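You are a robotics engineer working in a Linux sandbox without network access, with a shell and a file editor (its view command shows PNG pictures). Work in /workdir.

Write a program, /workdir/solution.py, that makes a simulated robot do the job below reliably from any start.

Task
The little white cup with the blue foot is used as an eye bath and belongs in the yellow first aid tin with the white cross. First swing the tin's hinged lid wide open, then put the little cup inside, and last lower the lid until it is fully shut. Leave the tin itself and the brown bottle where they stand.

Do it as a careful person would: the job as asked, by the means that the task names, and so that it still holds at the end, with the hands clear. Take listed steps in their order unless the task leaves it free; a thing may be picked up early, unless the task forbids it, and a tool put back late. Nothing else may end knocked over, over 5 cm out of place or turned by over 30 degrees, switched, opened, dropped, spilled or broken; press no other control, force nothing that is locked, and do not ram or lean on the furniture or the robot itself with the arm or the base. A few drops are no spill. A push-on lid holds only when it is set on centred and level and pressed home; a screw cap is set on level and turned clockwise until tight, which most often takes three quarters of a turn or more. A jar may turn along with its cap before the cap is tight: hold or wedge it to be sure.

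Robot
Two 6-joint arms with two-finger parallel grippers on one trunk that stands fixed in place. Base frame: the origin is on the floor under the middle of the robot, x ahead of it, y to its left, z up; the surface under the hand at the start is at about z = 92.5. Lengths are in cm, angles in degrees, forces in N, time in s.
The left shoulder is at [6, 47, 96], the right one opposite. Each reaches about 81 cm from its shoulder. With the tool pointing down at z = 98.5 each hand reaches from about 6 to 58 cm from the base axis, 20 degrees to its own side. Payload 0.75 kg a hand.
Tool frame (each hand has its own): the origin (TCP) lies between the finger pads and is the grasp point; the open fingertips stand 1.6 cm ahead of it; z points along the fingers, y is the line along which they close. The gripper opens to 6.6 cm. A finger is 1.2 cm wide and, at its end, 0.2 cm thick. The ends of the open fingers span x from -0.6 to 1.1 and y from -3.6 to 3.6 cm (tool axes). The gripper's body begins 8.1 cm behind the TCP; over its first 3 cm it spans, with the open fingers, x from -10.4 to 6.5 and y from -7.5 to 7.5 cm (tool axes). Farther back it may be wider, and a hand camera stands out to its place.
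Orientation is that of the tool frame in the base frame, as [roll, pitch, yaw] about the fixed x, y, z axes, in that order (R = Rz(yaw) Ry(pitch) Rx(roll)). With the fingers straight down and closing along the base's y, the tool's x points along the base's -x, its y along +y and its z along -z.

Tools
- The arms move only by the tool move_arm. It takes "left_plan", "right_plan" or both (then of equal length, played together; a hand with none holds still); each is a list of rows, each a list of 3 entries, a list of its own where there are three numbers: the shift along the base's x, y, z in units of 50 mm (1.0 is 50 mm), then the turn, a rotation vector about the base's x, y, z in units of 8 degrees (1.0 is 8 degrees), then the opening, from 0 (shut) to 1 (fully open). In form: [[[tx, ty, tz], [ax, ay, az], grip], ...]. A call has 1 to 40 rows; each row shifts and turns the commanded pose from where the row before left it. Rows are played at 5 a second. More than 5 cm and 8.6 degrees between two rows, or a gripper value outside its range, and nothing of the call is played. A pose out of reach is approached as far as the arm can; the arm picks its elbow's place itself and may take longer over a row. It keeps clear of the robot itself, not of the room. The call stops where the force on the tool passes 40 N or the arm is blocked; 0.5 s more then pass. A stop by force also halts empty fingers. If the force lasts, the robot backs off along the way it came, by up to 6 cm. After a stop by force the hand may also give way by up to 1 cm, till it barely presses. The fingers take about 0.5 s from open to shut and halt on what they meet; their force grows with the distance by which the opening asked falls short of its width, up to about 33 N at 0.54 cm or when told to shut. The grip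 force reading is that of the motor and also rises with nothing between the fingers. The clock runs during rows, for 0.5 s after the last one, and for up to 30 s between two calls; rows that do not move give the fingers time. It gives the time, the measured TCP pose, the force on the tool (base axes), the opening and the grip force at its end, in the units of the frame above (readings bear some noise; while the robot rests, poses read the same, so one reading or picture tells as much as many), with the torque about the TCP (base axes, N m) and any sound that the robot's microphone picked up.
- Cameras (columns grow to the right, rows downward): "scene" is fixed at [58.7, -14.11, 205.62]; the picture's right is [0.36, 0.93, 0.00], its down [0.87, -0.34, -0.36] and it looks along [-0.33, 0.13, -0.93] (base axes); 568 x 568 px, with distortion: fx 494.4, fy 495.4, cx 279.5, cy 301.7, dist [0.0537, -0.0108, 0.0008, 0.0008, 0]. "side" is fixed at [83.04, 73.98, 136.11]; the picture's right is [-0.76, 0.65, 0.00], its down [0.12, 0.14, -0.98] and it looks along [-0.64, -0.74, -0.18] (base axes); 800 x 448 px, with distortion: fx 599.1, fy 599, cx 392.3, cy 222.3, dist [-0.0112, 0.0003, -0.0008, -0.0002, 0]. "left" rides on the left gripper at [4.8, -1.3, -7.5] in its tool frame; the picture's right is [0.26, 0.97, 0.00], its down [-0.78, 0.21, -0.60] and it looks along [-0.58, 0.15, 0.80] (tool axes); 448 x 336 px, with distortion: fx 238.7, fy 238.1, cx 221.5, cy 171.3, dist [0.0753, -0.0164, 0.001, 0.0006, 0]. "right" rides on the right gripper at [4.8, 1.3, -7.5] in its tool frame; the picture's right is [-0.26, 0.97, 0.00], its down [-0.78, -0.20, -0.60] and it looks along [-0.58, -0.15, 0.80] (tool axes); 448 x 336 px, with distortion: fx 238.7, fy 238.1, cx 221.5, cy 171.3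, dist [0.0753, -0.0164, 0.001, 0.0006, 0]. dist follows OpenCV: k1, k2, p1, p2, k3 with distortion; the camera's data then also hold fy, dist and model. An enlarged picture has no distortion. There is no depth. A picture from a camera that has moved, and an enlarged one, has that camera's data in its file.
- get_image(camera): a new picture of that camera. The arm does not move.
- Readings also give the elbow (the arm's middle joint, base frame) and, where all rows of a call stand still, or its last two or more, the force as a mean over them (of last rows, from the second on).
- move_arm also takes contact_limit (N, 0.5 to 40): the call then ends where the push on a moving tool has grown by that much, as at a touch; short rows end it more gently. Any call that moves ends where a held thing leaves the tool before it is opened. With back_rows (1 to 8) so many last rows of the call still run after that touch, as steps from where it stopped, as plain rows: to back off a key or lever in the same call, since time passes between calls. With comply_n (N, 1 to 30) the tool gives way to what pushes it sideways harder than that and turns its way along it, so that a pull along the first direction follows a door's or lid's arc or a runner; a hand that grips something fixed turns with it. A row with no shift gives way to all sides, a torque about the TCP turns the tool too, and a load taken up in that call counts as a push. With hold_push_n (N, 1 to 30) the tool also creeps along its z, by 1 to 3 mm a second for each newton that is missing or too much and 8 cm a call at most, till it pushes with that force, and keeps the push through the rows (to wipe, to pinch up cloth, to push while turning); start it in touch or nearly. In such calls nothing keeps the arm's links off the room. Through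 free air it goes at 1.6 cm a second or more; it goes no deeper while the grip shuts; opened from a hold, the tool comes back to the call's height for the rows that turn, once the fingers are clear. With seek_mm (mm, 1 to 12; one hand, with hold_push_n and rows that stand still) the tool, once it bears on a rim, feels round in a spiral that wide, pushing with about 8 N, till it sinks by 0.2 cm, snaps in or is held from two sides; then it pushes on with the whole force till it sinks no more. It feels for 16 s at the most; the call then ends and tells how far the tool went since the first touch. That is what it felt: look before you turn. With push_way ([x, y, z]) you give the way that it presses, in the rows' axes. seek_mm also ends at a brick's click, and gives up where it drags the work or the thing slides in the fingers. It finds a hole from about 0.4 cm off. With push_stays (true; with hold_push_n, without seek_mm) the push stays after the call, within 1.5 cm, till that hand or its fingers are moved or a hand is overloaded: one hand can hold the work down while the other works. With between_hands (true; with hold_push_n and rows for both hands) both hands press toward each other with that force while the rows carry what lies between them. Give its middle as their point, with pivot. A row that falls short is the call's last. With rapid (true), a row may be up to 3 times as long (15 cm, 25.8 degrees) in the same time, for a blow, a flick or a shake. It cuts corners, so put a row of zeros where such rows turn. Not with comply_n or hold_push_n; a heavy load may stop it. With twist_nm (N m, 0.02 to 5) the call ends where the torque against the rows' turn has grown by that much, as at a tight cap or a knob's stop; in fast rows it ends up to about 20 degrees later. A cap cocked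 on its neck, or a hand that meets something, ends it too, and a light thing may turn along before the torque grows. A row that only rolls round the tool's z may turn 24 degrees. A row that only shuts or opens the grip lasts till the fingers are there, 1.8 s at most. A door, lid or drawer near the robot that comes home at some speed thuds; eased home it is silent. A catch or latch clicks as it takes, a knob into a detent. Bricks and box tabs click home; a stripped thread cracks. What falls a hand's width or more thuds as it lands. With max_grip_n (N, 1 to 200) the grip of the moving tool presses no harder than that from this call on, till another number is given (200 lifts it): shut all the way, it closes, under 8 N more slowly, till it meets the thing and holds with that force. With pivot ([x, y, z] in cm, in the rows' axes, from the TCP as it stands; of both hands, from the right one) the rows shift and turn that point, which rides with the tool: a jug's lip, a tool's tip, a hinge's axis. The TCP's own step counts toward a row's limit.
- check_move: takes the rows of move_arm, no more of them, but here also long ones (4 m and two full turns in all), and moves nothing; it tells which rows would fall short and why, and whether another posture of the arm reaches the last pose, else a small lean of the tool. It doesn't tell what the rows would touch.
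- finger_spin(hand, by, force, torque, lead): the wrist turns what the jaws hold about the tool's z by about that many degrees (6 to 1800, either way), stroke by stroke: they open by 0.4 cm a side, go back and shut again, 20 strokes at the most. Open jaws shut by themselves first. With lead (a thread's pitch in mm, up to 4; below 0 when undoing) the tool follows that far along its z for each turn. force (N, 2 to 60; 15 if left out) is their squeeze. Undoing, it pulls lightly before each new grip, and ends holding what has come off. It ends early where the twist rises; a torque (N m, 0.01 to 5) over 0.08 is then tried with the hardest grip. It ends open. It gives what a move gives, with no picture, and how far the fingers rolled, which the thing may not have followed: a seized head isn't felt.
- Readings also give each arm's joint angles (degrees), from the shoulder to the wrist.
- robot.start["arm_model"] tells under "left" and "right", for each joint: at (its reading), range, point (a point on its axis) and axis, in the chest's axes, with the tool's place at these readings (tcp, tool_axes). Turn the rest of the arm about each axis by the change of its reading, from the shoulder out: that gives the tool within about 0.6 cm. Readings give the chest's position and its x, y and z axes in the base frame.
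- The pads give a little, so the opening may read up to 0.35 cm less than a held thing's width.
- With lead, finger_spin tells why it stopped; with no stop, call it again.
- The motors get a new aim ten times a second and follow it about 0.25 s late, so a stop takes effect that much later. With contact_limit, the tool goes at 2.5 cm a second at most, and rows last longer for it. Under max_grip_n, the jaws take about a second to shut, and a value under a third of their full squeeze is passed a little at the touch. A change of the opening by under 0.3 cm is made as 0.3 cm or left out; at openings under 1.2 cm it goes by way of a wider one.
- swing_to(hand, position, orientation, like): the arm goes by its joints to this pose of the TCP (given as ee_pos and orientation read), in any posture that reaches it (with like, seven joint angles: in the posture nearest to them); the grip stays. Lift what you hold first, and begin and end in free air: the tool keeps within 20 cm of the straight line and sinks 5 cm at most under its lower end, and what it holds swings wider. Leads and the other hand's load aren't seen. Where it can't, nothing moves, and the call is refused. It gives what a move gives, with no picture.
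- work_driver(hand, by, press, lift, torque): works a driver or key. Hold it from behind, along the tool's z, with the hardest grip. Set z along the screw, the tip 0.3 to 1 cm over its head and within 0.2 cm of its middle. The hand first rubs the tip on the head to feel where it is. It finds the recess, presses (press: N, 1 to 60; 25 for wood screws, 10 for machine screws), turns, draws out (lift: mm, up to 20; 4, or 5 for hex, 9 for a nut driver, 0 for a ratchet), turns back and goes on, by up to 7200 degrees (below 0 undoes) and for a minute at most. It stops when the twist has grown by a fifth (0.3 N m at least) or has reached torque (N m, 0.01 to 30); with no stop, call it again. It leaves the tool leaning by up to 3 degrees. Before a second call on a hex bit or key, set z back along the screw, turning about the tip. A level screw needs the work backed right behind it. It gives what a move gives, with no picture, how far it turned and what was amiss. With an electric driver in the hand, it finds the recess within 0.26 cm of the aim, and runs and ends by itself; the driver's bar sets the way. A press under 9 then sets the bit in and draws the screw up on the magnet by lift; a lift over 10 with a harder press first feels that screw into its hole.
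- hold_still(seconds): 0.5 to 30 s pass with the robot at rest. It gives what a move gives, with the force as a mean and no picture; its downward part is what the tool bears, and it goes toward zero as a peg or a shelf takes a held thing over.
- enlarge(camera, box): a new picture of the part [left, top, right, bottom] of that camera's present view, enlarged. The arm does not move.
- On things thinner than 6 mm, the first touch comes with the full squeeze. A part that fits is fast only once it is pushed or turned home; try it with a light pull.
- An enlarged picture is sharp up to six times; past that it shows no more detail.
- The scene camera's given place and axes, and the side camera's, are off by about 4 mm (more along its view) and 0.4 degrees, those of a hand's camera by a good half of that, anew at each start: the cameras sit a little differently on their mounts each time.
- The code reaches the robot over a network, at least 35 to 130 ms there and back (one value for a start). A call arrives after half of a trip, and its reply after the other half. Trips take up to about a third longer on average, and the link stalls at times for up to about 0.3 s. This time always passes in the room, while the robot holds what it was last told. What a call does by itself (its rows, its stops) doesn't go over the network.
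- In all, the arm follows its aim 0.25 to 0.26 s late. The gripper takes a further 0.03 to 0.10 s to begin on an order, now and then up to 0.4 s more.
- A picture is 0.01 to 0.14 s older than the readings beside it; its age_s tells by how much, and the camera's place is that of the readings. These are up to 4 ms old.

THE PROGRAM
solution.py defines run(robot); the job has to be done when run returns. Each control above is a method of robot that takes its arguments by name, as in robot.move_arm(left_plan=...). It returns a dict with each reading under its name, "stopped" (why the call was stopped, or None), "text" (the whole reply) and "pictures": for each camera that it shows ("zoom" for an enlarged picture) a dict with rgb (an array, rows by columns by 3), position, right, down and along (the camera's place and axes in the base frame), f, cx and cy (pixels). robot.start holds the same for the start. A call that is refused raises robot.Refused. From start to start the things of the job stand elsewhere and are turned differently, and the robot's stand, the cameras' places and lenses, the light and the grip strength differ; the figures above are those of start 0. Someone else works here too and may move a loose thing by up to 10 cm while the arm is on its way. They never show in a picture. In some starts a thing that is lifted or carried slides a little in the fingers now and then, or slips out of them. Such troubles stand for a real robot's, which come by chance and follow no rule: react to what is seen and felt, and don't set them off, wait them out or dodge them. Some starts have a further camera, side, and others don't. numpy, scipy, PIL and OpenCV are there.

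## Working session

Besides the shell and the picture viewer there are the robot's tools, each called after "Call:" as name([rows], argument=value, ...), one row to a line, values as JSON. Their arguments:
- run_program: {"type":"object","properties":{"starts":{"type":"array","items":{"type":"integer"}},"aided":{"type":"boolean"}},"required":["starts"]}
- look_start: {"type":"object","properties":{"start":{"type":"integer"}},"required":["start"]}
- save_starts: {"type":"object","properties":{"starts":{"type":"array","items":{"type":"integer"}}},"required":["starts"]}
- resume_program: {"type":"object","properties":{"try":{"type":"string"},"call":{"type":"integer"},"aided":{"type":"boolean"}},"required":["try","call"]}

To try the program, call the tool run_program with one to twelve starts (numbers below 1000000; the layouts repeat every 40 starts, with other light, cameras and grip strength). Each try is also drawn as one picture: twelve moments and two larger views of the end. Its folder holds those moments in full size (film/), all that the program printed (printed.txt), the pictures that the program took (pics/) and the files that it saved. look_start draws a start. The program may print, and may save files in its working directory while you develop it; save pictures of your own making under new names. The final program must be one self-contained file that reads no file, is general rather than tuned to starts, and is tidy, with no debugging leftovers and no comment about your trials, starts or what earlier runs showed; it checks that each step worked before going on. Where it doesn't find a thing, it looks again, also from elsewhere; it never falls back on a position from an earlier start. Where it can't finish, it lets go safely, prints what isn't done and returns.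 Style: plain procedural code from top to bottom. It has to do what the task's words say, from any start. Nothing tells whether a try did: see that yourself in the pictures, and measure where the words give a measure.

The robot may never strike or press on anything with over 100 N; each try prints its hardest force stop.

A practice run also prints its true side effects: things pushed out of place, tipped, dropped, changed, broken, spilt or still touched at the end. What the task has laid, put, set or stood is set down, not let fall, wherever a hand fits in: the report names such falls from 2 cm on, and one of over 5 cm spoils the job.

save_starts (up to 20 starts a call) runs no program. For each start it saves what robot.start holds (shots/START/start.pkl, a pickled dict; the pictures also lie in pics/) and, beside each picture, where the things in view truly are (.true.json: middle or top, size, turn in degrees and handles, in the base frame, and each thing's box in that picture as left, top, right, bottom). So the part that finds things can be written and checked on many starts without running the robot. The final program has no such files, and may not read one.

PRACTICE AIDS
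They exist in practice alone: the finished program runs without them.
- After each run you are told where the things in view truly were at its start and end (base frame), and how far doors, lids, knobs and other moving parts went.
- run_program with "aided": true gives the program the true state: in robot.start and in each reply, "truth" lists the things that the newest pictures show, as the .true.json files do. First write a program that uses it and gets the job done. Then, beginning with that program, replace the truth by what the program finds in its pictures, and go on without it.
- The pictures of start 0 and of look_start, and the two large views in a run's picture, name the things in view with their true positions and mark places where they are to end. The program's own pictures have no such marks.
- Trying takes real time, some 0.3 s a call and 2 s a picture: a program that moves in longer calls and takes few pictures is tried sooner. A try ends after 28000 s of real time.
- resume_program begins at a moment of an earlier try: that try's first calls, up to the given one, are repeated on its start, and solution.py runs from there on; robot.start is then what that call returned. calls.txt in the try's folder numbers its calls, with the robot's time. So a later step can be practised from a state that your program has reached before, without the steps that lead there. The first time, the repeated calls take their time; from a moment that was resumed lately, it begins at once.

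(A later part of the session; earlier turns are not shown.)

```bash
cd /workdir && cat parts/e_plan.py
```

```text
# ---------------------------------------------------------------- choosing poses and paths

def upright_distance(balls, aside, height):
    """The least distance of balls from an upright thing, given their centres' distance beside it and its height."""
    above = balls[..., 2] - COUNTER - height
    distances = np.hypot(np.maximum(aside, 0), np.maximum(above, 0)) + np.minimum(np.maximum(aside, above), 0)
    return (distances - balls[..., 3]).min(axis=-1)


def clearance(room, balls, lid):
    """The least distance of a body of balls from the counter and the things on it, and from its cluttered back."""
    distances = [(balls[..., 2] - balls[..., 3]).min(axis=-1) - COUNTER]
    if room["tin"] is not None:
        local = into_tin(room["tin"], balls[..., :3])
        beside = box_distance(local[..., :2], BODY[:, :2])
        # A body is either outside the tin or reaches in through its mouth; it can't be on both sides of the thin wall.
        distances += [np.maximum(upright_distance(balls, beside, BODY[1, 2]),
                                 upright_distance(balls, np.maximum(-beside - WALL, beside - 4), BODY[1, 2])),
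                      (box_distance(swung(local, -np.asarray(lid)[..., None]), LID) - balls[..., 3]).min(axis=-1)]
    for name, radius, height in (("bottle", BOTTLE_RADIUS + 0.5, BOTTLE_HEIGHT), ("cup", CUP_RADIUS + 1, CUP_HEIGHT)):
        if room[name] is not None:
            distances.append(upright_distance(balls, length(balls[..., :2] - room[name][:2]) - radius, height))
    aside = sample(room["clutter"], (balls[..., :2] - MAP_CORNER)[..., ::-1], 20.0)
    return np.min(distances, axis=0), upright_distance(balls, aside, APPLIANCE_HEIGHT)


def tightness(margin, wanted):
    """No cost for the wanted margin or more, and a steeply rising one for less."""
    return np.maximum(wanted / np.maximum(margin, 0.1) - 1, 0) + 20 * np.maximum(0.1 - margin, 0)


def pose_risks(room, hand, places, axes, lid, tips, tip_room, arm_room=3.0):
    """For poses of the TCP, a cost for the nearness of the arm's limits and of things to the arm and its tips."""
    arm, arm_back = clearance(room, arm_balls(hand, places, axes), lid)
    tip, tip_back = clearance(room, placed(tips, places, axes), lid)
    return (tightness(joints_for(hand, places + room["shift"], axes)[1], room["slack"]) + tightness(arm, max(tip_room, arm_room))
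            + tightness(tip, tip_room) + 0.5 * np.maximum(3.0 - np.minimum(arm_back, tip_back), 0))


def path_risks(room, hand, places, axes, lid, tips, *wanted):
    """The worst risk along each of many short paths; very high for those that the arm can't follow.

    A path costs more for each time that the hand has failed while it was turned about the same way.
    """
    axes = np.broadcast_to(axes, places.shape + (3,))
    joints, slack = joints_for(hand, places + room["shift"], axes)
    able = (slack.min(axis=1) > 0.1) & (np.abs(np.diff(joints, axis=1)).max(axis=(1, 2), initial=0) < 70)
    risks = 1000 - slack.min(axis=1)
    if able.any():
        risks[able] = pose_risks(room, hand, places[able], axes[able], lid, tips, *wanted).max(axis=1)
    for failed_hand, failed_axes in room["failures"]:
        risks += (failed_hand == hand) * (np.sum(axes[:, 0] * failed_axes, axis=(1, 2)) > 2.85)
    return risks


def search(cost, bounds):
    """The least cost within bounds and the numbers that give it; cost takes many rows of numbers at once.

    The best of many random guesses are improved by random steps, and fewer of them are kept in each round.
    """
    random, (low, high), size = np.random.default_rng(0), np.transpose(bounds), len(bounds)
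    best = random.uniform(low, high, (300 * size, size))
    costs = cost(best)
    for kept in np.geomspace(9 * size, 3, 4 * size).astype(int):
        order, shape = np.argsort(costs)[:kept], (36 * size // kept, kept, size)
        steps = random.normal(size=shape) * 10 ** random.uniform(-2.2, -0.5, shape) * (random.random(shape) < 0.6)
        tried = np.clip(best[order] + steps * (high - low), low, high)
        costs = np.vstack([costs[order], cost(tried.reshape(-1, size)).reshape(-1, kept)])
        best, costs = np.vstack([best[None, order], tried])[costs.argmin(axis=0), np.arange(kept)], costs.min(axis=0)
    return costs.min(), best[costs.argmin()]


def cheapest(options, what):
    """The rest of the option with the least cost, which comes first in each."""
    cost, *rest = min(options, key=lambda option: option[0])
    DBG.append(cost)
    if cost > TOO_RISKY:
        raise Unfinished("no arm can safely reach " + what)
    return rest


def view_costs(camera, places, axes, points):
    """The share of the points that a hand camera would miss from each pose."""
    if points is None:
        return 0.0
    mount, along = camera
    toward = (points - places[:, None]) @ axes - mount
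    aside = np.degrees(np.arccos(np.clip(toward @ along / length(toward), -1, 1)))
    return np.mean(np.clip((aside - 30) / 15, 0, 1) + aside / 300, axis=-1)


def plan_look(room, cameras, point, directions, distance):
    """A hand and its pose for a look at a point from about one of these directions."""
    directions = np.array(directions) / length(directions)[:, None]
    axes = aim(*grid(np.arange(-120, 121, 15), np.arange(0, 91, 15), np.arange(-180, 180, 45)).T)
    options = []
    for hand, (mount, along) in cameras.items():
        places = point - axes @ (mount + distance * along)
        costs = (path_risks(room, hand, places[:, None], axes[:, None], room["lid"], finger_balls(FULL_GAP), FREE_ROOM + 1)
                 + 10 * (1 + (axes @ along @ directions.T).min(axis=1)))
        options.append((costs.min(), hand, places[costs.argmin()], axes[costs.argmin()]))
    return cheapest(options, "a place to look from")


def lifting_path(room, side, numbers):
    """Places, axes and lid angles that take the lower fingertip up the wall, under the lip, round the hinge and away.

    Once the lid has a start, the tip lets go of it to reach farther in, since sliding on it would drag the tin.
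    The numbers are the place along the lip and the hand's slant to the wall, its pitch and its lean.
    """
    tin, lid, wall = room["tin"], room["lid"], BODY[1, 0] - room["depth"]
    across, slant, pitch, lean = np.moveaxis(numbers, -1, 0)[..., None]
    axes = aim(tin[2] + 180 + slant, pitch, lean - 90 * side)
    toward_wall = -np.sign(axes[..., 0] @ turn("z", tin[2])[:, :1])
    tip = FINGERTIP + [0, side * FULL_GAP / 2, 0] + toward_wall * [np.ptp(FINGER[0, 1:3]) / 2, 0, 0]
    climb = swung([[wall + 2.0, 0, 12.0], [wall + 1.5, 0, 10.5], [wall + 0.7, 0, 11.5], [wall, 0, 13.2]], lid)
    angles = lid + (WIDE_OPEN - lid) * np.r_[0.0, 0.07, 0.14, 0.26, 0.2, 0.2, np.linspace(0.3, 1, 7)]
    radii = np.r_[wall - HINGE[0] - np.array([0.0, 0.1, 0.2, 0.3, 0.3]), [LIFTING_RADIUS] * 8]
    arc = swung(HINGE + radii[:, None] * [1, 0, 0], angles)
    points = np.vstack([climb, arc, arc[-1] + [2.5, 0.0, 0.0]]) + across[..., None] * [0, 1, 0]
    back = np.r_[3.0, 1.0, np.zeros(len(climb) + len(arc) - 2), 3.0]
    places = from_tin(tin, points) - apply(axes, tip) - back[:, None] * axes[..., 2]
    return places, np.broadcast_to(axes, places.shape + (3,)), np.maximum.accumulate(np.r_[[lid] * len(climb), angles, lid])


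def plan_opening(room, cameras):
    """The hand and its path for lifting the lid."""
    options, some = [], [0, 1, 3, 6, 9, 11, 13, 15, -2, -1]
    for hand, side in itertools.product(HANDS, (1, -1)):
        def cost(numbers):
            places, axes, lids = lifting_path(room, side, numbers)
            across, slant, pitch, lean = numbers.T
            camera_out = into_tin(room["tin"], places[:, 3] + axes[:, 3] @ cameras[hand][0])[:, 0] - BODY[1, 0]
            return (path_risks(room, hand, places[:, some], axes[:, some], lids[some], finger_balls(FULL_GAP, side), 0.7)
                    + (slant / 70) ** 4 + ((pitch - 8) / 18) ** 2 + (lean / 30) ** 2 + (across / 11) ** 6
                    + 0.5 * np.maximum(6 - camera_out, 0))
        least, numbers = search(cost, [(-11.2, 11.2), (-100, 100), (-5, 35), (-25, 25)])
        options.append((least, hand, *lifting_path(room, side, numbers)))
        DBG.append((hand, side, least, numbers))
    return cheapest(options, "the lip of the lid")


def shutting_path(room, numbers, steps):
    """Places, axes and lid angles that bring the shut fingers behind the lid, lower it and rise again.

    The numbers are the place along the lid, the hand's heading, pitch and roll, and its pitch at the end.
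    """
    across, heading, pitch, roll, last_pitch = np.moveaxis(numbers, -1, 0)[..., None]
    done = np.r_[0.0, 0.0, np.linspace(0, 1, steps), 1.0]
    lids = room["lid"] * (1 - done)
    axes = aim(heading, pitch + done * (last_pitch - pitch), roll)
    points = np.tile([HINGE[0] + 9.0, 0.0, LID[1, 2] + 0.3], (len(done), 1))
    points[[0, 1, -1]] += [[1.5, 0.0, 2.0], [0.0, 0.0, 1.6], [0.0, 0.0, 2.0]]
    back = np.r_[4.0, np.zeros(steps + 1), 2.0]
    tips = from_tin(room["tin"], swung(points + across[..., None] * [0, 1, 0], lids))
    return tips - axes @ FINGERTIP - back[:, None] * axes[..., 2], axes, lids


def plan_shutting(room, cameras):
    """The hand and its path for lowering the lid."""
    options = []
    for hand in HANDS:
        def cost(numbers):
            across, _, pitch, _, last_pitch = numbers.T
            places, axes, lids = shutting_path(room, numbers, 5)
            return (path_risks(room, hand, places, axes, lids, finger_balls(0.0, 1, -1), 0.8)
                    + 3 * view_costs(cameras[hand], places[:, 0] - 4 * axes[:, 0, :, 2] + 4 * UP, axes[:, 0], tin_corners(room))
                    + 0.5 * (across / 9) ** 4 + 0.5 * (1 - last_pitch / 90) ** 2 + 0.5 * ((last_pitch - pitch) / 45) ** 2)
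        least, numbers = search(cost, [(-10, 10), (-135, 135), (0, 90), (0, 360), (30, 90)])
        options.append((least, hand, *shutting_path(room, numbers, 11)))
        DBG.append((hand, least, numbers))
    return cheapest(options, "the back of the lid")


def picking_path(cup, grips, spins):
    """Places and axes that come to a cup and rise with it, for grips (poses of the TCP in the cup's frame)."""
    foot, frame = cup_frame(cup)
    frames = frame @ turn("z", spins)
    grasp, axes = foot + apply(frames, grips[0]), frames @ grips[1]
    return np.stack([grasp - 7.5 * axes[..., 2], grasp - 3.5 * axes[..., 2], grasp, grasp + 5 * UP], axis=-2), axes


def grip_costs(grips):
    """Steep grips hold better than flat ones, and wide ones better than narrow ones."""
    return 1.5 * (1 + grips[1][..., 2, 2]) + 0.4 / grips[2]


def one_grip(grips, index):
    return grips[0][index], grips[1][index], grips[2]


def as_table(grip):
    return grip[0][None, None], grip[1][None, None], grip[2]


def picking_gap(grip):
    return min(grip[2] + PICKING_PLAY, FULL_GAP)


def picking_costs(room, hand, cup, grips):
    """For each grip the least cost of picking the cup up, and the turn about the cup's axis that gives it."""
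    spins = np.arange(0, 360, 10)
    places, axes = picking_path(cup, [part[:, :, None] for part in grips[:2]], spins)
    risks = path_risks(dict(room, cup=None), hand, places.reshape(-1, 4, 3), axes.reshape(-1, 1, 3, 3), room["lid"],
                       finger_balls(picking_gap(grips)), 1.2).reshape(places.shape[:3])
    return risks.min(axis=-1) + grip_costs(grips), spins[risks.argmin(axis=-1)]


def lowering_path(seat, numbers):
    """The cup's foot and axes on its way down to a seat (the same two at rest there).

    The numbers are its turn about its axis, its nod and lean, the gap left under it, and the further nod and the
    offset that it has at the start.
    """
    spin, nod, lean, gap, first_nod, x, y = np.moveaxis(numbers, -1, 0)[..., None]
    heights = np.array([8.5, 6.0, 3.6, 1.4, 0.0])
    ahead = (heights / heights[0]) ** 1.5
    frames = seat[1][..., None, :, :] @ turn("z", spin) @ turn("y", nod + ahead * first_nod) @ turn("x", lean)
    rise = heights + gap + FOOT_RADIUS * np.radians(np.hypot(nod, lean))
    return seat[0][..., None, :] + np.stack([ahead * x, ahead * y, rise], axis=-1), frames


def hand_path(feet, frames, grip):
    return feet + apply(frames, grip[0][..., None, :]), frames @ grip[1][..., None, :, :]


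def plan_lowering(room, hand, grips, costs, seats, spins=(-270, 270)):
    """The least cost of setting the cup on one of the seats (foot, axes, cost), with the grip's index, the seat and the path."""
    room = dict(room, cup=None)
    feet, frames, seat_costs = (np.array(part) for part in zip(*seats))

    def cost(numbers):
        index, seat = tuple(numbers[:, :2].astype(int).T), numbers[:, 2].astype(int)
        _, nod, lean, gap, first_nod, x, y = numbers[:, 3:].T
        path = lowering_path((feet[seat], frames[seat]), numbers[:, 3:])
        risks = path_risks(room, hand, *hand_path(*path, one_grip(grips, index)), room["lid"],
                           finger_balls(grips[2] + LEAVING_PLAY), 1.5, 2.2)
        return (risks + tightness(clearance(room, placed(CUP_BALLS, *path), room["lid"])[0].min(axis=1), 1.8) + costs[index]
                + seat_costs[seat] + (nod / 8) ** 2 + (lean / 5) ** 2 + (gap / 0.6) ** 2
                + (first_nod / 25) ** 2 + (x * x + y * y) / 15)

    least, numbers = search(cost, [(0, count - 0.01) for count in (*costs.shape, len(seats))]
                            + [spins, (-14, 14), (-9, 9), (0.1, 1.0), (-25, 25), (-4, 4), (-4, 4)])
    seat = seats[int(numbers[2])]
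    DBG.append((hand, least, numbers))
    return least, tuple(numbers[:2].astype(int)), seat, lowering_path(seat, numbers[3:])


def tin_seats(room):
    """The floor of the tin is taken by bandage rolls, so the cup is stood on one of them."""
    return [(top, np.eye(3), 0.0) for top in from_tin(room["tin"], ROLL_TOPS)]


def counter_seats(room, hand, onward_hand, onward_grip):
    """Free spots from which the cup can be taken on; a lying cup may first be turned with its mouth to the arm."""
    seats = []
    for spot in room["free spots"]:
        cost = picking_costs(room, onward_hand, np.r_[spot, 0, 0], as_table(onward_grip))[0].item()
        seats.append((*cup_frame(np.r_[spot, 0, 0]), cost))
        if room["cup"][3]:
            heading = np.degrees(np.arctan2(*(SHOULDER[hand][:2] - spot)[::-1]))
            seats.append((*cup_frame(np.r_[spot, heading, LYING]), cost + 2 * RELAY_COST))
    return sorted(seats, key=lambda seat: seat[2])


def best_carrying(room, ways, seats):
    """Of the ways (hand, grips, their costs) to hold the cup, the best for the seats: its cost, hand, grip and seat."""
    best = (np.inf,)
    for hand, grips, costs in sorted(ways, key=lambda way: way[2].min()):
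        if costs.min() < best[0]:
            cost, index, seat, _ = plan_lowering(room, hand, grips, costs, seats(hand))
            best = min(best, (cost, hand, one_grip(grips, index), seat), key=lambda option: option[0])
    return best


def plan_carrying(room):
    """The hand, its grip and turn for picking the cup up, and the seats to take it to.

    Where no hand does well both at the cup and in the tin, the cup is first taken to a better spot on the counter.
    """
    ways = [(hand, grips, picking_costs(room, hand, room["cup"], grips)[0]) for hand in HANDS for grips in GRIPS]
    direct, hand, grip, _ = best_carrying(room, ways, lambda _: tin_seats(room))
    options = [(direct, hand, grip, tin_seats(room))]
    if direct > RELAY_COST and len(room["free spots"]):
        onward, *second, _ = best_carrying(room, [(hand, grips, grip_costs(grips)) for hand, grips, _ in ways], lambda _: tin_seats(room))
        if direct > onward + RELAY_COST:
            cost, hand, grip, seat = best_carrying(room, ways, lambda hand: counter_seats(room, hand, *second))
            options.append((cost + onward + RELAY_COST, hand, grip, [seat]))
            DBG.append(("relay", onward, second, cost, direct))
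    hand, grip, seats = cheapest(options, "the cup and the tin")
    return hand, grip, picking_costs(room, hand, room["cup"], as_table(grip))[1].item(), seats
```

```bash
cd /workdir && cat parts/f_move.py parts/g_look.py
```

```text
# ---------------------------------------------------------------- moving

def holds_cup(rig, hand):
    return rig["held"] is not None and rig["held"]["hand"] == hand


def command(rig, hand, poses, rest=0):
    """Lead the tool through poses, counted from where it is read, so that each call also takes up the arm's sag."""
    place, axes = pose_of(rig["reading"], hand)
    grip, rows = rig["gaps"][hand] / FULL_GAP, []
    for next_place, next_axes in poses:
        shift, spin = next_place - place, turn_between(axes, next_axes)
        count = int(max(length(shift) / 3.5, length(spin) / 7.5)) + 1
        rows += [[(shift / count / 5).tolist(), (spin / count / 8).tolist(), grip]] * count
        place, axes = next_place, next_axes
    rows += [[[0.0] * 3, [0.0] * 3, grip]] * rest
    for first in range(0, len(rows), 40):
        rig["reading"] = rig["robot"].move_arm(**{hand + "_plan": rows[first:first + 40]})
        if holds_cup(rig, hand) and rig["reading"][hand + "_gripper_width"] < 0.25 * rig["held"]["grip"][2]:
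            rig["held"] = None
            raise Unfinished("the cup slipped out of the fingers")
        if rig["reading"]["stopped"]:
            raise Unfinished(f"the {hand} arm was stopped ({rig['reading']['stopped']})")


def set_gap(rig, hand, gap):
    rig["gaps"][hand] = min(gap, FULL_GAP)
    command(rig, hand, [], rest=4)
    return rig["reading"][hand + "_gripper_width"]


def off_by(rig, hand, place, axes):
    """How far the tool is read from a pose, with five degrees counted as a centimetre."""
    now_place, now_axes = pose_of(rig["reading"], hand)
    return np.hypot(length(place - now_place), length(turn_between(now_axes, axes)) / 5)


def settle(rig, hand, place, axes, tolerance):
    """Go to a pose and correct toward the tolerance, without building up a hard push on what may be in the way."""
    pushed = 0.0
    for _ in range(6):
        command(rig, hand, [(place, axes)])
        off = off_by(rig, hand, place, axes)
        pushed += off
        if off < tolerance or pushed > 3.0:
            break
    if off > 2.5:
        raise Unfinished(f"the {hand} arm doesn't get where it should")


def true_pose(rig, hand):
    """The working hand's pose after allowing for its error: a turn about its wrist, and a shift."""
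    place, axes = pose_of(rig["reading"], hand)
    true_axes = turn_by(rig["error"][:3]) @ axes
    return place - rig["error"][3:] + WRIST_TO_TCP * (true_axes - axes)[:, 2], true_axes


def reading_for(rig, hand, place, axes):
    """The reading at which the hand truly has this pose; at full stretch it is leaned a little toward the shoulder."""
    read_axes = turn_by(-rig["error"][:3]) @ axes
    place = place + rig["error"][3:] + WRIST_TO_TCP * (read_axes - axes)[:, 2]
    for _ in range(12):
        wrist = place - WRIST_TO_TCP * read_axes[:, 2] - SHOULDER[hand]
        if length(wrist) > LONGEST_REACH - 0.1:
            about = np.cross(read_axes[:, 2], wrist)
            read_axes = turn_by(0.5 * about / length(about)) @ read_axes
    return place, read_axes


def creep(rig, hand, places, axes, step, tolerance):
    """Go through true poses in short straight steps, catching up at each of them."""
    place, now_axes = true_pose(rig, hand)
    for next_place, next_axes in zip(places, np.broadcast_to(axes, (len(places), 3, 3))):
        shift, spin = next_place - place, turn_between(now_axes, next_axes)
        count = int(max(length(shift), length(spin) / 5) / step) + 1
        for share in np.arange(1, count + 1) / count:
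            settle(rig, hand, *reading_for(rig, hand, place + share * shift, turn_by(share * spin) @ now_axes), tolerance)
        place, now_axes = next_place, next_axes


def touch_down(rig, hand, place, axes):
    """Lower the hand in small steps to a true pose; if it bears on something before, ease the push.

    It is never raised on the way: the joints stick and slip, so it would only hunt up and down.
    """
    place, axes = reading_for(rig, hand, place, axes)
    heights = [pose_of(rig["reading"], hand)[0][2]]
    while heights[-1] > place[2] + 0.1:
        if len(heights) > 7 and heights[-8] - heights[-1] < 0.3:
            command(rig, hand, [(pose_of(rig["reading"], hand)[0] + 0.9 * UP, axes)])
            break
        command(rig, hand, [(np.r_[place[:2], heights[-1] - drop], axes) for drop in (0.06, 0.12, 0.18, 0.24)])
        heights.append(pose_of(rig["reading"], hand)[0][2])
    DBG.append(("heights", np.array(heights) - place[2]))


def cup_in_hand(grip):
    """The cup's foot and axes in the tool frame, for a grip (the TCP's pose in the cup's frame)."""
    return -grip[0] @ grip[1], grip[1].T


def tips_of(rig, hand):
    """Balls that cover a hand's fingers and what they hold."""
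    fingers = finger_balls(rig["reading"][hand + "_gripper_width"])
    if not holds_cup(rig, hand):
        return fingers
    return np.vstack([fingers, placed(np.vstack([CUP_BALLS, [0.0, 0.0, 1.0, FOOT_RADIUS]]), *cup_in_hand(rig["held"]["grip"]))])


def moving_risks(rig, room, hand, places, axes, wanted):
    """Risks for a hand with whatever it holds. The cup is kept over the counter, where it isn't lost if it slips."""
    overhang = np.clip((room["edge"] + 5 - places[..., 0]) / 7, 0, 1)
    return pose_risks(room, hand, places, axes, room["lid"], tips_of(rig, hand), wanted) + 0.3 * holds_cup(rig, hand) * overhang


def plan_travel(rig, room, hand, place, axes):
    """Poses that lead by the joints to a pose, raised on the way as far as the things in between need."""
    start, goal = (joints_for(hand, *pose)[0] for pose in (pose_of(rig["reading"], hand), (place, axes)))
    paths = []
    for early, shoulder, elbow, level in grid((0, 0.15, 0.33), (5, 0, -5, -10, -17, -26), (-20, -10, 0, 10, 20), (0, 1)):
        detour = np.array([0, shoulder, elbow, 0, -level * (shoulder + elbow), 0])
        first, second = (np.clip(start + share * (goal - start) + detour, JOINT_LOW + 4, JOINT_HIGH - 4)
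                         for share in (early, 1 - early))
        paths.append(np.vstack([between(start, first, 8), between(first, second, 24), between(second, goal, 8)]))
    places, axes = tool_pose(hand, np.array(paths))
    risks = moving_risks(rig, room, hand, places, axes, FREE_ROOM + 1)
    best = np.argmin(risks.max(axis=1) + 3 * risks.mean(axis=1) + 0.02 * length(np.diff(places, axis=1)).sum(axis=1))
    if risks[best].max() > max(TOO_RISKY, risks[best, 0] + 1, risks[best, -1] + 1):
        raise Unfinished(f"there is no free way for the {hand} arm")
    return list(zip(places[best], axes[best]))


def plan_staging(rig, room, hand, place, axes, points):
    """A place in free air with a view of the points, joined by a clear straight way to a pose close to the work."""
    def cost(offsets):
        way = place + offsets[:, None] * np.linspace(0.1, 1.0, 7)[:, None]
        return (2 * moving_risks(rig, room, hand, way, axes, 1.5).mean(axis=1)
                + 2 * moving_risks(rig, room, hand, way[:, -1], axes, FREE_ROOM)
                + 3 * view_costs(rig["cameras"][hand], way[:, -1], axes, points) + 0.08 * length(offsets))
    return place + search(cost, [(-16, 16), (-16, 16), (-5, 16)])[1]


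def travel(rig, room, hand, place, axes):
    """Go to a pose in free air on a way that keeps clear of everything. The hand's error is unknown after that."""
    rig["error"], rig["sighting"] = np.zeros(6), None
    for _ in range(3):
        poses = plan_travel(rig, room, hand, place, axes)
        way = np.cumsum([0] + [length(b[0] - a[0]) / 2 + length(turn_between(a[1], b[1])) / 5 for a, b in zip(poses, poses[1:])])
        command(rig, hand, [poses[k] for k in np.flatnonzero(np.diff(way // 1)) + 1] + [(place, axes)], rest=1)
        if off_by(rig, hand, place, axes) < 4:
            return settle(rig, hand, place, axes, 0.7)
    raise Unfinished(f"the {hand} arm doesn't get where it should")


def park(rig, room, hands=HANDS):
    """Take hands back to where they began, out of the cameras' way, and open them if they are empty."""
    for hand in hands:
        place, axes = pose_of(rig["robot"].start, hand)
        if off_by(rig, hand, place, axes) > 3:
            travel(rig, room, hand, place, axes)
        if not holds_cup(rig, hand) and rig["gaps"][hand] < FULL_GAP:
            set_gap(rig, hand, FULL_GAP)


def go(rig, room, hand, place, axes):
    """Bring one hand to a pose in free air, with the other one out of its way."""
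    park(rig, room, [other for other in HANDS if other != hand])
    travel(rig, room, hand, place, axes)


def come_near(rig, room, hand, place, axes, points):
    """Bring a hand to free air near a pose at the work, with these points in its camera's view."""
    go(rig, room, hand, plan_staging(rig, room, hand, place, axes, points), axes)
    rig["at work"] = hand


def withdraw(rig, room):
    """Draw the hand that is at the work straight back into free air."""
    hand = rig["at work"]
    if hand is not None:
        place, axes = true_pose(rig, hand)
        creep(rig, hand, [plan_staging(rig, room, hand, place, axes, None)], axes, 2.5, 1.2)
        rig["at work"] = None


# ---------------------------------------------------------------- looking

def camera_mount(start, hand):
    """A hand camera's place in the tool frame, and its line of sight past the fingers."""
    place, axes = pose_of(start, hand)
    picture = start["pictures"][hand]
    sight = np.array(picture["along"]) - 0.15 * np.array(picture["down"])
    return (picture["position"] - place) @ axes, sight @ axes / length(sight)


def in_tool_frame(view, place, axes):
    return dict(view, place=(view["place"] - place) @ axes, axes=view["axes"] @ axes)


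def mount_error(start, hand):
    """How far off (tool frame) a hand camera sees its own open fingertips."""
    view = in_tool_frame(make_view(start["pictures"][hand]), *pose_of(start, hand))
    hidden = np.maximum(view["hidden"], silhouette(view, [finger_shape(side, FULL_GAP, (-1.8, -4.5, -7.0)) for side in (1, -1)], 6))
    offset, share, _, _ = fit_outlines(
        view, lambda n: [([finger_shape(side, FULL_GAP, (1.6, -2.3)) + n for side in (1, -1)], -view["light"], hidden)],
        np.zeros(3), [0.3] * 3, (16, 12, 8, 5, 3, 3))
    return offset if share > 0.5 else np.zeros(3)


def sight_grip(rig, hand, view):
    """Find how the cup sits in the fingers by now, and mark what it hides. It counts as shifted only on good grounds."""
    own = in_tool_frame(view, *pose_of(rig["reading"], hand))
    place, axes, width = rig["held"]["grip"]
    pads = place + axes @ FINGERTIP / 2

    def grip_of(numbers):
        spin = turn("y", numbers[0]) @ turn("x", numbers[1])
        return spin @ (place - pads) + pads + numbers[2:], spin @ axes, width

    def model(numbers):
        return cup_layers(own, cup_parts(*cup_in_hand(grip_of(numbers))))

    guesses = np.array([[0, 0], [12, 0], [-12, 0], [0, 7], [0, -7], [25, 0], [-25, 0]])
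    fits = [fit_outlines(own, model, np.zeros(5), [0.5, 0.5, 0.03, 0.03, 0.03], (3,))]
    fits += [fit_outlines(own, model, np.r_[guess, 0, 0, 0], [5, 3, 0.6, 0.3, 0.6], (24, 16, 10, 6, 3, 3)) for guess in guesses]
    weights = np.r_[1.15, np.where(guesses.any(axis=1), 0.85, 1.0)]
    numbers, share, count, _ = fits[np.argmax(weights * [fit[1] * fit[2] ** 0.5 for fit in fits])]
    SHOW(own, model, numbers, share, count, _, "grip")
    if share > 0.6:
        rig["held"]["grip"] = grip_of(numbers)
    view["hidden"] = np.maximum(view["hidden"], silhouette(own, cup_parts(*cup_in_hand(rig["held"]["grip"])), 6))


def look(rig, camera):
    """A camera's view, with what the robot hides in it."""
    view = make_view(rig["robot"].get_image(camera=camera)["pictures"][camera])
    if camera in HANDS:
        view["place"] -= pose_of(rig["reading"], camera)[1] @ rig["mount errors"][camera]
        view["doubt"] = 4.0
    hide_robot(view, rig["reading"], camera)
    if holds_cup(rig, camera):
        sight_grip(rig, camera, view)
    return view


def look_closer(rig, view, parts):
    """An enlarged view of these parts from the scene camera, or its whole view if they are out of it."""
    spots = pixels(view, np.vstack(parts))[0]
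    size = np.array(view["light"].shape[::-1])
    low, high = np.clip([spots.min(axis=0) - 40, spots.max(axis=0) + 40], 0, size).astype(int).tolist()
    if min(high[0] - low[0], high[1] - low[1]) < 40:
        return view
    view = make_view(rig["robot"].enlarge(camera="scene", box=low + high)["pictures"]["zoom"])
    hide_robot(view, rig["reading"])
    return view


def look_from(rig, room, point, directions, distance):
    """Bring a hand camera to look at a point from about one of these directions; gives the hand."""
    hand, place, axes = plan_look(room, rig["cameras"], point, directions, distance)
    go(rig, room, hand, place, axes)
    return hand


def wrist_of(rig, hand):
    place, axes = pose_of(rig["reading"], hand)
    return place - WRIST_TO_TCP * axes[:, 2]


def put_right(rig, hand, view):
    """A hand camera's view from where that camera truly is."""
    error, wrist = rig["error"], wrist_of(rig, hand)
    spin = turn_by(error[:3])
    return dict(view, place=wrist + spin @ (view["place"] - wrist) - error[3:], axes=view["axes"] @ spin.T)


def error_doubt(rig, hand):
    """The covariance of the working hand's error; it grows with the way that the hand has gone since the last sighting."""
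    if rig["sighting"] is None:
        return ERROR_DOUBT
    covariance, pose = rig["sighting"]
    way = off_by(rig, hand, *pose)
    return 1.5 * covariance + np.diag(np.repeat([0.15 + 0.06 * way, 0.05 + 0.02 * way], 3) ** 2)


def note_error(rig, hand, numbers, covariance):
    rig["error"], rig["sighting"] = numbers[:6], (covariance[:6, :6], pose_of(rig["reading"], hand))


def sight_tin(rig, room, hand, view, lids=None):
    """Fit the tin in a hand camera's view to learn the hand's error against it, and the lid's angle from these guesses.

    With no error known yet, the fit is begun from several turns of the hand. Tells whether the tin was seen.
    """
    tin, wrist = room["tin"], wrist_of(rig, hand)
    camera = into_tin(tin, view["place"])

    def model(numbers):
        parts = as_read(tin_parts(tin, numbers[6]), numbers, wrist)
        hidden = view["hidden"]
        if room["bottle"] is not None and length(room["bottle"] - view["place"][:2]) < length(camera[:2]) + 5:
            hidden = np.maximum(hidden, silhouette(view, as_read(bottle_parts(room["bottle"]), numbers, wrist), 8))
        layers = [(parts, view["yellow"], hidden)]
        if room["front known"] and camera[0] > BODY[1, 0] + 2:
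            layers.append((as_read([from_tin(tin, bar) for bar in CROSS_SHAPE], numbers, wrist), -view["yellow"], hidden))
        if room["lid"] > OPEN_ENOUGH and not room["cup inside"]:
            beyond = 1 - silhouette(view, as_read([from_tin(tin, MOUTH_SHAPE)], numbers, wrist))
            layers.append((as_read([from_tin(tin, roll) for roll in ROLL_SHAPE], numbers, wrist), view["pale"],
                           np.max([hidden, beyond, silhouette(view, parts[1:2])], axis=0)))
        return layers

    guesses, spans = [rig["error"]], (28, 18, 12, 8, 5, 3, 3)
    if rig["sighting"] is None:
        guesses, spans = np.c_[np.vstack([np.zeros(3), 4.5 * np.eye(3), -4.5 * np.eye(3)]), np.zeros((7, 3))], (40, *spans)
    doubt = block_diag(error_doubt(rig, hand), (5.0 if lids else 1.0 if room["lid"] else 0.01) ** 2)
    fits = [fit_outlines(view, model, np.r_[guess, lid], doubt, spans) for guess in guesses for lid in lids or [room["lid"]]]
    numbers, share, count, covariance = max(fits, key=lambda fit: fit[1] * fit[2])
    SHOW(view, model, numbers, share, count, covariance, "tin")
    if share < 0.45 or count < (30 if rig["sighting"] is None else 20):
        return False
    note_error(rig, hand, numbers, covariance)
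    if lids:
        room["lid"] = float(numbers[6]) if numbers[6] > SHUT_ENOUGH else 0.0
    return True


def check_tin(rig, room, hand, lids=None):
    """Take a hand camera's view, which has to show the tin; gives that view put right."""
    view = look(rig, hand)
    if not sight_tin(rig, room, hand, view, lids):
        raise Unfinished("the hand camera doesn't show the tin where it was seen")
    return put_right(rig, hand, view)


def check_cup(rig, room, hand):
    """Fit the cup in a hand camera's view to learn the hand's error against it. The cup has to be where it was seen."""
    view, cup, wrist = look(rig, hand), room["cup"], wrist_of(rig, hand)

    def model(numbers):
        return cup_layers(view, as_read(cup_parts(*cup_frame(cup)), numbers, wrist))

    offsets = np.linspace(-3, 3, 5)
    guesses = grid([0], [0], [0], offsets, offsets, [0]) if rig["sighting"] is None else [rig["error"]]
    fits = [fit_outlines(view, model, guess, error_doubt(rig, hand), (24, 16, 10, 6, 3, 3)) for guess in guesses]
    error, share, count, covariance = max(fits, key=lambda fit: fit[1] ** 2 * fit[2])
    SHOW(view, model, error, share, count, covariance, "cup")
    if share < 0.5 or count < 15 or length(error[3:]) > 4.5:
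        room["not the cup"].append(cup)
        raise Unfinished("the cup isn't where it was seen")
    note_error(rig, hand, error, covariance)


def lookouts(rig, room, scene):
    """The scene camera's view, then views of one part of the counter after another from a hand camera high above it."""
    yield scene
    for x, y in ((46, -25), (46, 25), (50, 0), (50, -45), (50, 45)):
        hand = look_from(rig, room, np.array([x, y, COUNTER]), [[-0.3, 0, 1]], 42)
        view = look(rig, hand)
        yield put_right(rig, hand, view) if room["tin"] is not None and sight_tin(rig, room, hand, view) else view


def look_for(rig, room, scene, finder):
    """What a finder makes of the first view in which it finds anything, or None."""
    return next((found for found in map(finder, lookouts(rig, room, scene)) if found is not None), None)


def survey_tin(rig, room, scene):
    """Find the tin; gives the lid's angle as seen from above."""
    lids = (0, 25, 50, 75, WIDE_OPEN) if room["lid touched"] else (0,)
    found = look_for(rig, room, scene, lambda view: find_tin(view, room["tin"], lids))
    if found is None:
        raise Unfinished("the tin is nowhere to be seen")
    room["tin"] = found[:3]
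    return found[3]


def survey_front(rig, room, scene):
    """The lid's lip is over the cross: find which long side has it, by a hand camera if need be."""
    tin = room["tin"]
    side = cross_side(look_closer(rig, scene, tin_parts(tin, 0)), tin, room["bottle"])
    for slant in (0, 35, -35):
        if not side:
            outward = turn("z", tin[2] + slant)[:, 0]
            hand = look_from(rig, room, from_tin(tin, [0, 0, 9]), [outward + 0.8 * UP, 0.8 * UP - outward], 32)
            side = cross_side(check_tin(rig, room, hand), tin, room["bottle"])
    if not side:
        raise Unfinished("the cross on the tin is nowhere to be seen")
    room["tin"], room["front known"] = tin + [0, 0, 90 - 90 * side], True


def survey_lid(rig, room, seen):
    """Settle the lid's angle. Seen from above, only a lid that stands up is sure; else a hand camera looks from lower down."""
    if min(seen, room["lid"]) > 65:
        room["lid"] = seen
    else:
        directions = turn("z", room["tin"][2] + np.arange(-90, 91, 15))[..., 0] + 0.3 * UP
        hand = look_from(rig, room, from_tin(room["tin"], [0, 0, 13]), directions, 30)
        check_tin(rig, room, hand, sorted({0.0, 12.0, seen, room["lid"]}))


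def survey_cup(rig, room, scene):
    """Find the cup on the counter or, once it has been carried, in the open tin."""
    tin, spots = room["tin"], counter_spots(0.6)
    spots = spots[(box_distance(into_tin(tin, spots + UP), BODY) > 1.5) & (spots[:, 0] > room["edge"] - 1)]
    for place in room["not the cup"]:
        spots = spots[length(spots[:, :2] - place[:2]) > 1.5]
    room["cup"] = find_cup(scene, spots)
    if room["cup"] is not None:
        closer = find_cup(look_closer(rig, scene, cup_parts(*cup_frame(room["cup"]))), spots_near(room["cup"], 2.0))
        room["cup"] = room["cup"] if closer is None else closer
    if room["cup carried"]:
        room["cup inside"] = shows_cup_inside(look_closer(rig, scene, tin_parts(tin, room["lid"])), tin, room["lid"])
        if not room["cup inside"] and room["cup"] is None:
            hand = look_from(rig, room, from_tin(tin, ROLL_TOPS[1]), [UP + 0.2 * turn("z", tin[2])[:, 0]], 32)
            room["cup inside"] = shows_cup_inside(check_tin(rig, room, hand), tin, room["lid"])
    if room["cup inside"]:
        room["cup"] = None
    elif room["cup"] is None:
        room["cup"] = look_for(rig, room, scene, lambda view: find_cup(view, spots))
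        # Last held in the tin's mouth and seen nowhere else, it can only lie in the shade beside the rolls.
        room["cup inside"] = room["cup"] is None and room["cup in mouth"]
        if room["cup"] is None and not room["cup inside"]:
            room["not the cup"] = []
            raise Unfinished("the cup is nowhere to be seen")


def survey(rig, room):
    """With both hands out of the way, see where everything is and how far the job has got."""
    park(rig, room)
    scene = look(rig, "scene")
    lid = survey_tin(rig, room, scene)
    bottle = find_bottle(scene) if room["front known"] else look_for(rig, room, scene, find_bottle)
    room["bottle"] = room["bottle"] if bottle is None else bottle
    things = tin_parts(room["tin"], lid) + ([] if room["bottle"] is None else bottle_parts(room["bottle"]))
    cup = find_cup(scene, counter_spots(0.6))
    things += [] if cup is None else cup_parts(*cup_frame(cup))
    room["clutter"], room["free spots"], room["edge"] = counter_maps(scene, things)
    if not room["front known"]:
        survey_front(rig, room, scene)
    if room["lid touched"]:
        survey_lid(rig, room, lid)
    if not room["cup inside"]:
        survey_cup(rig, room, scene)
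```

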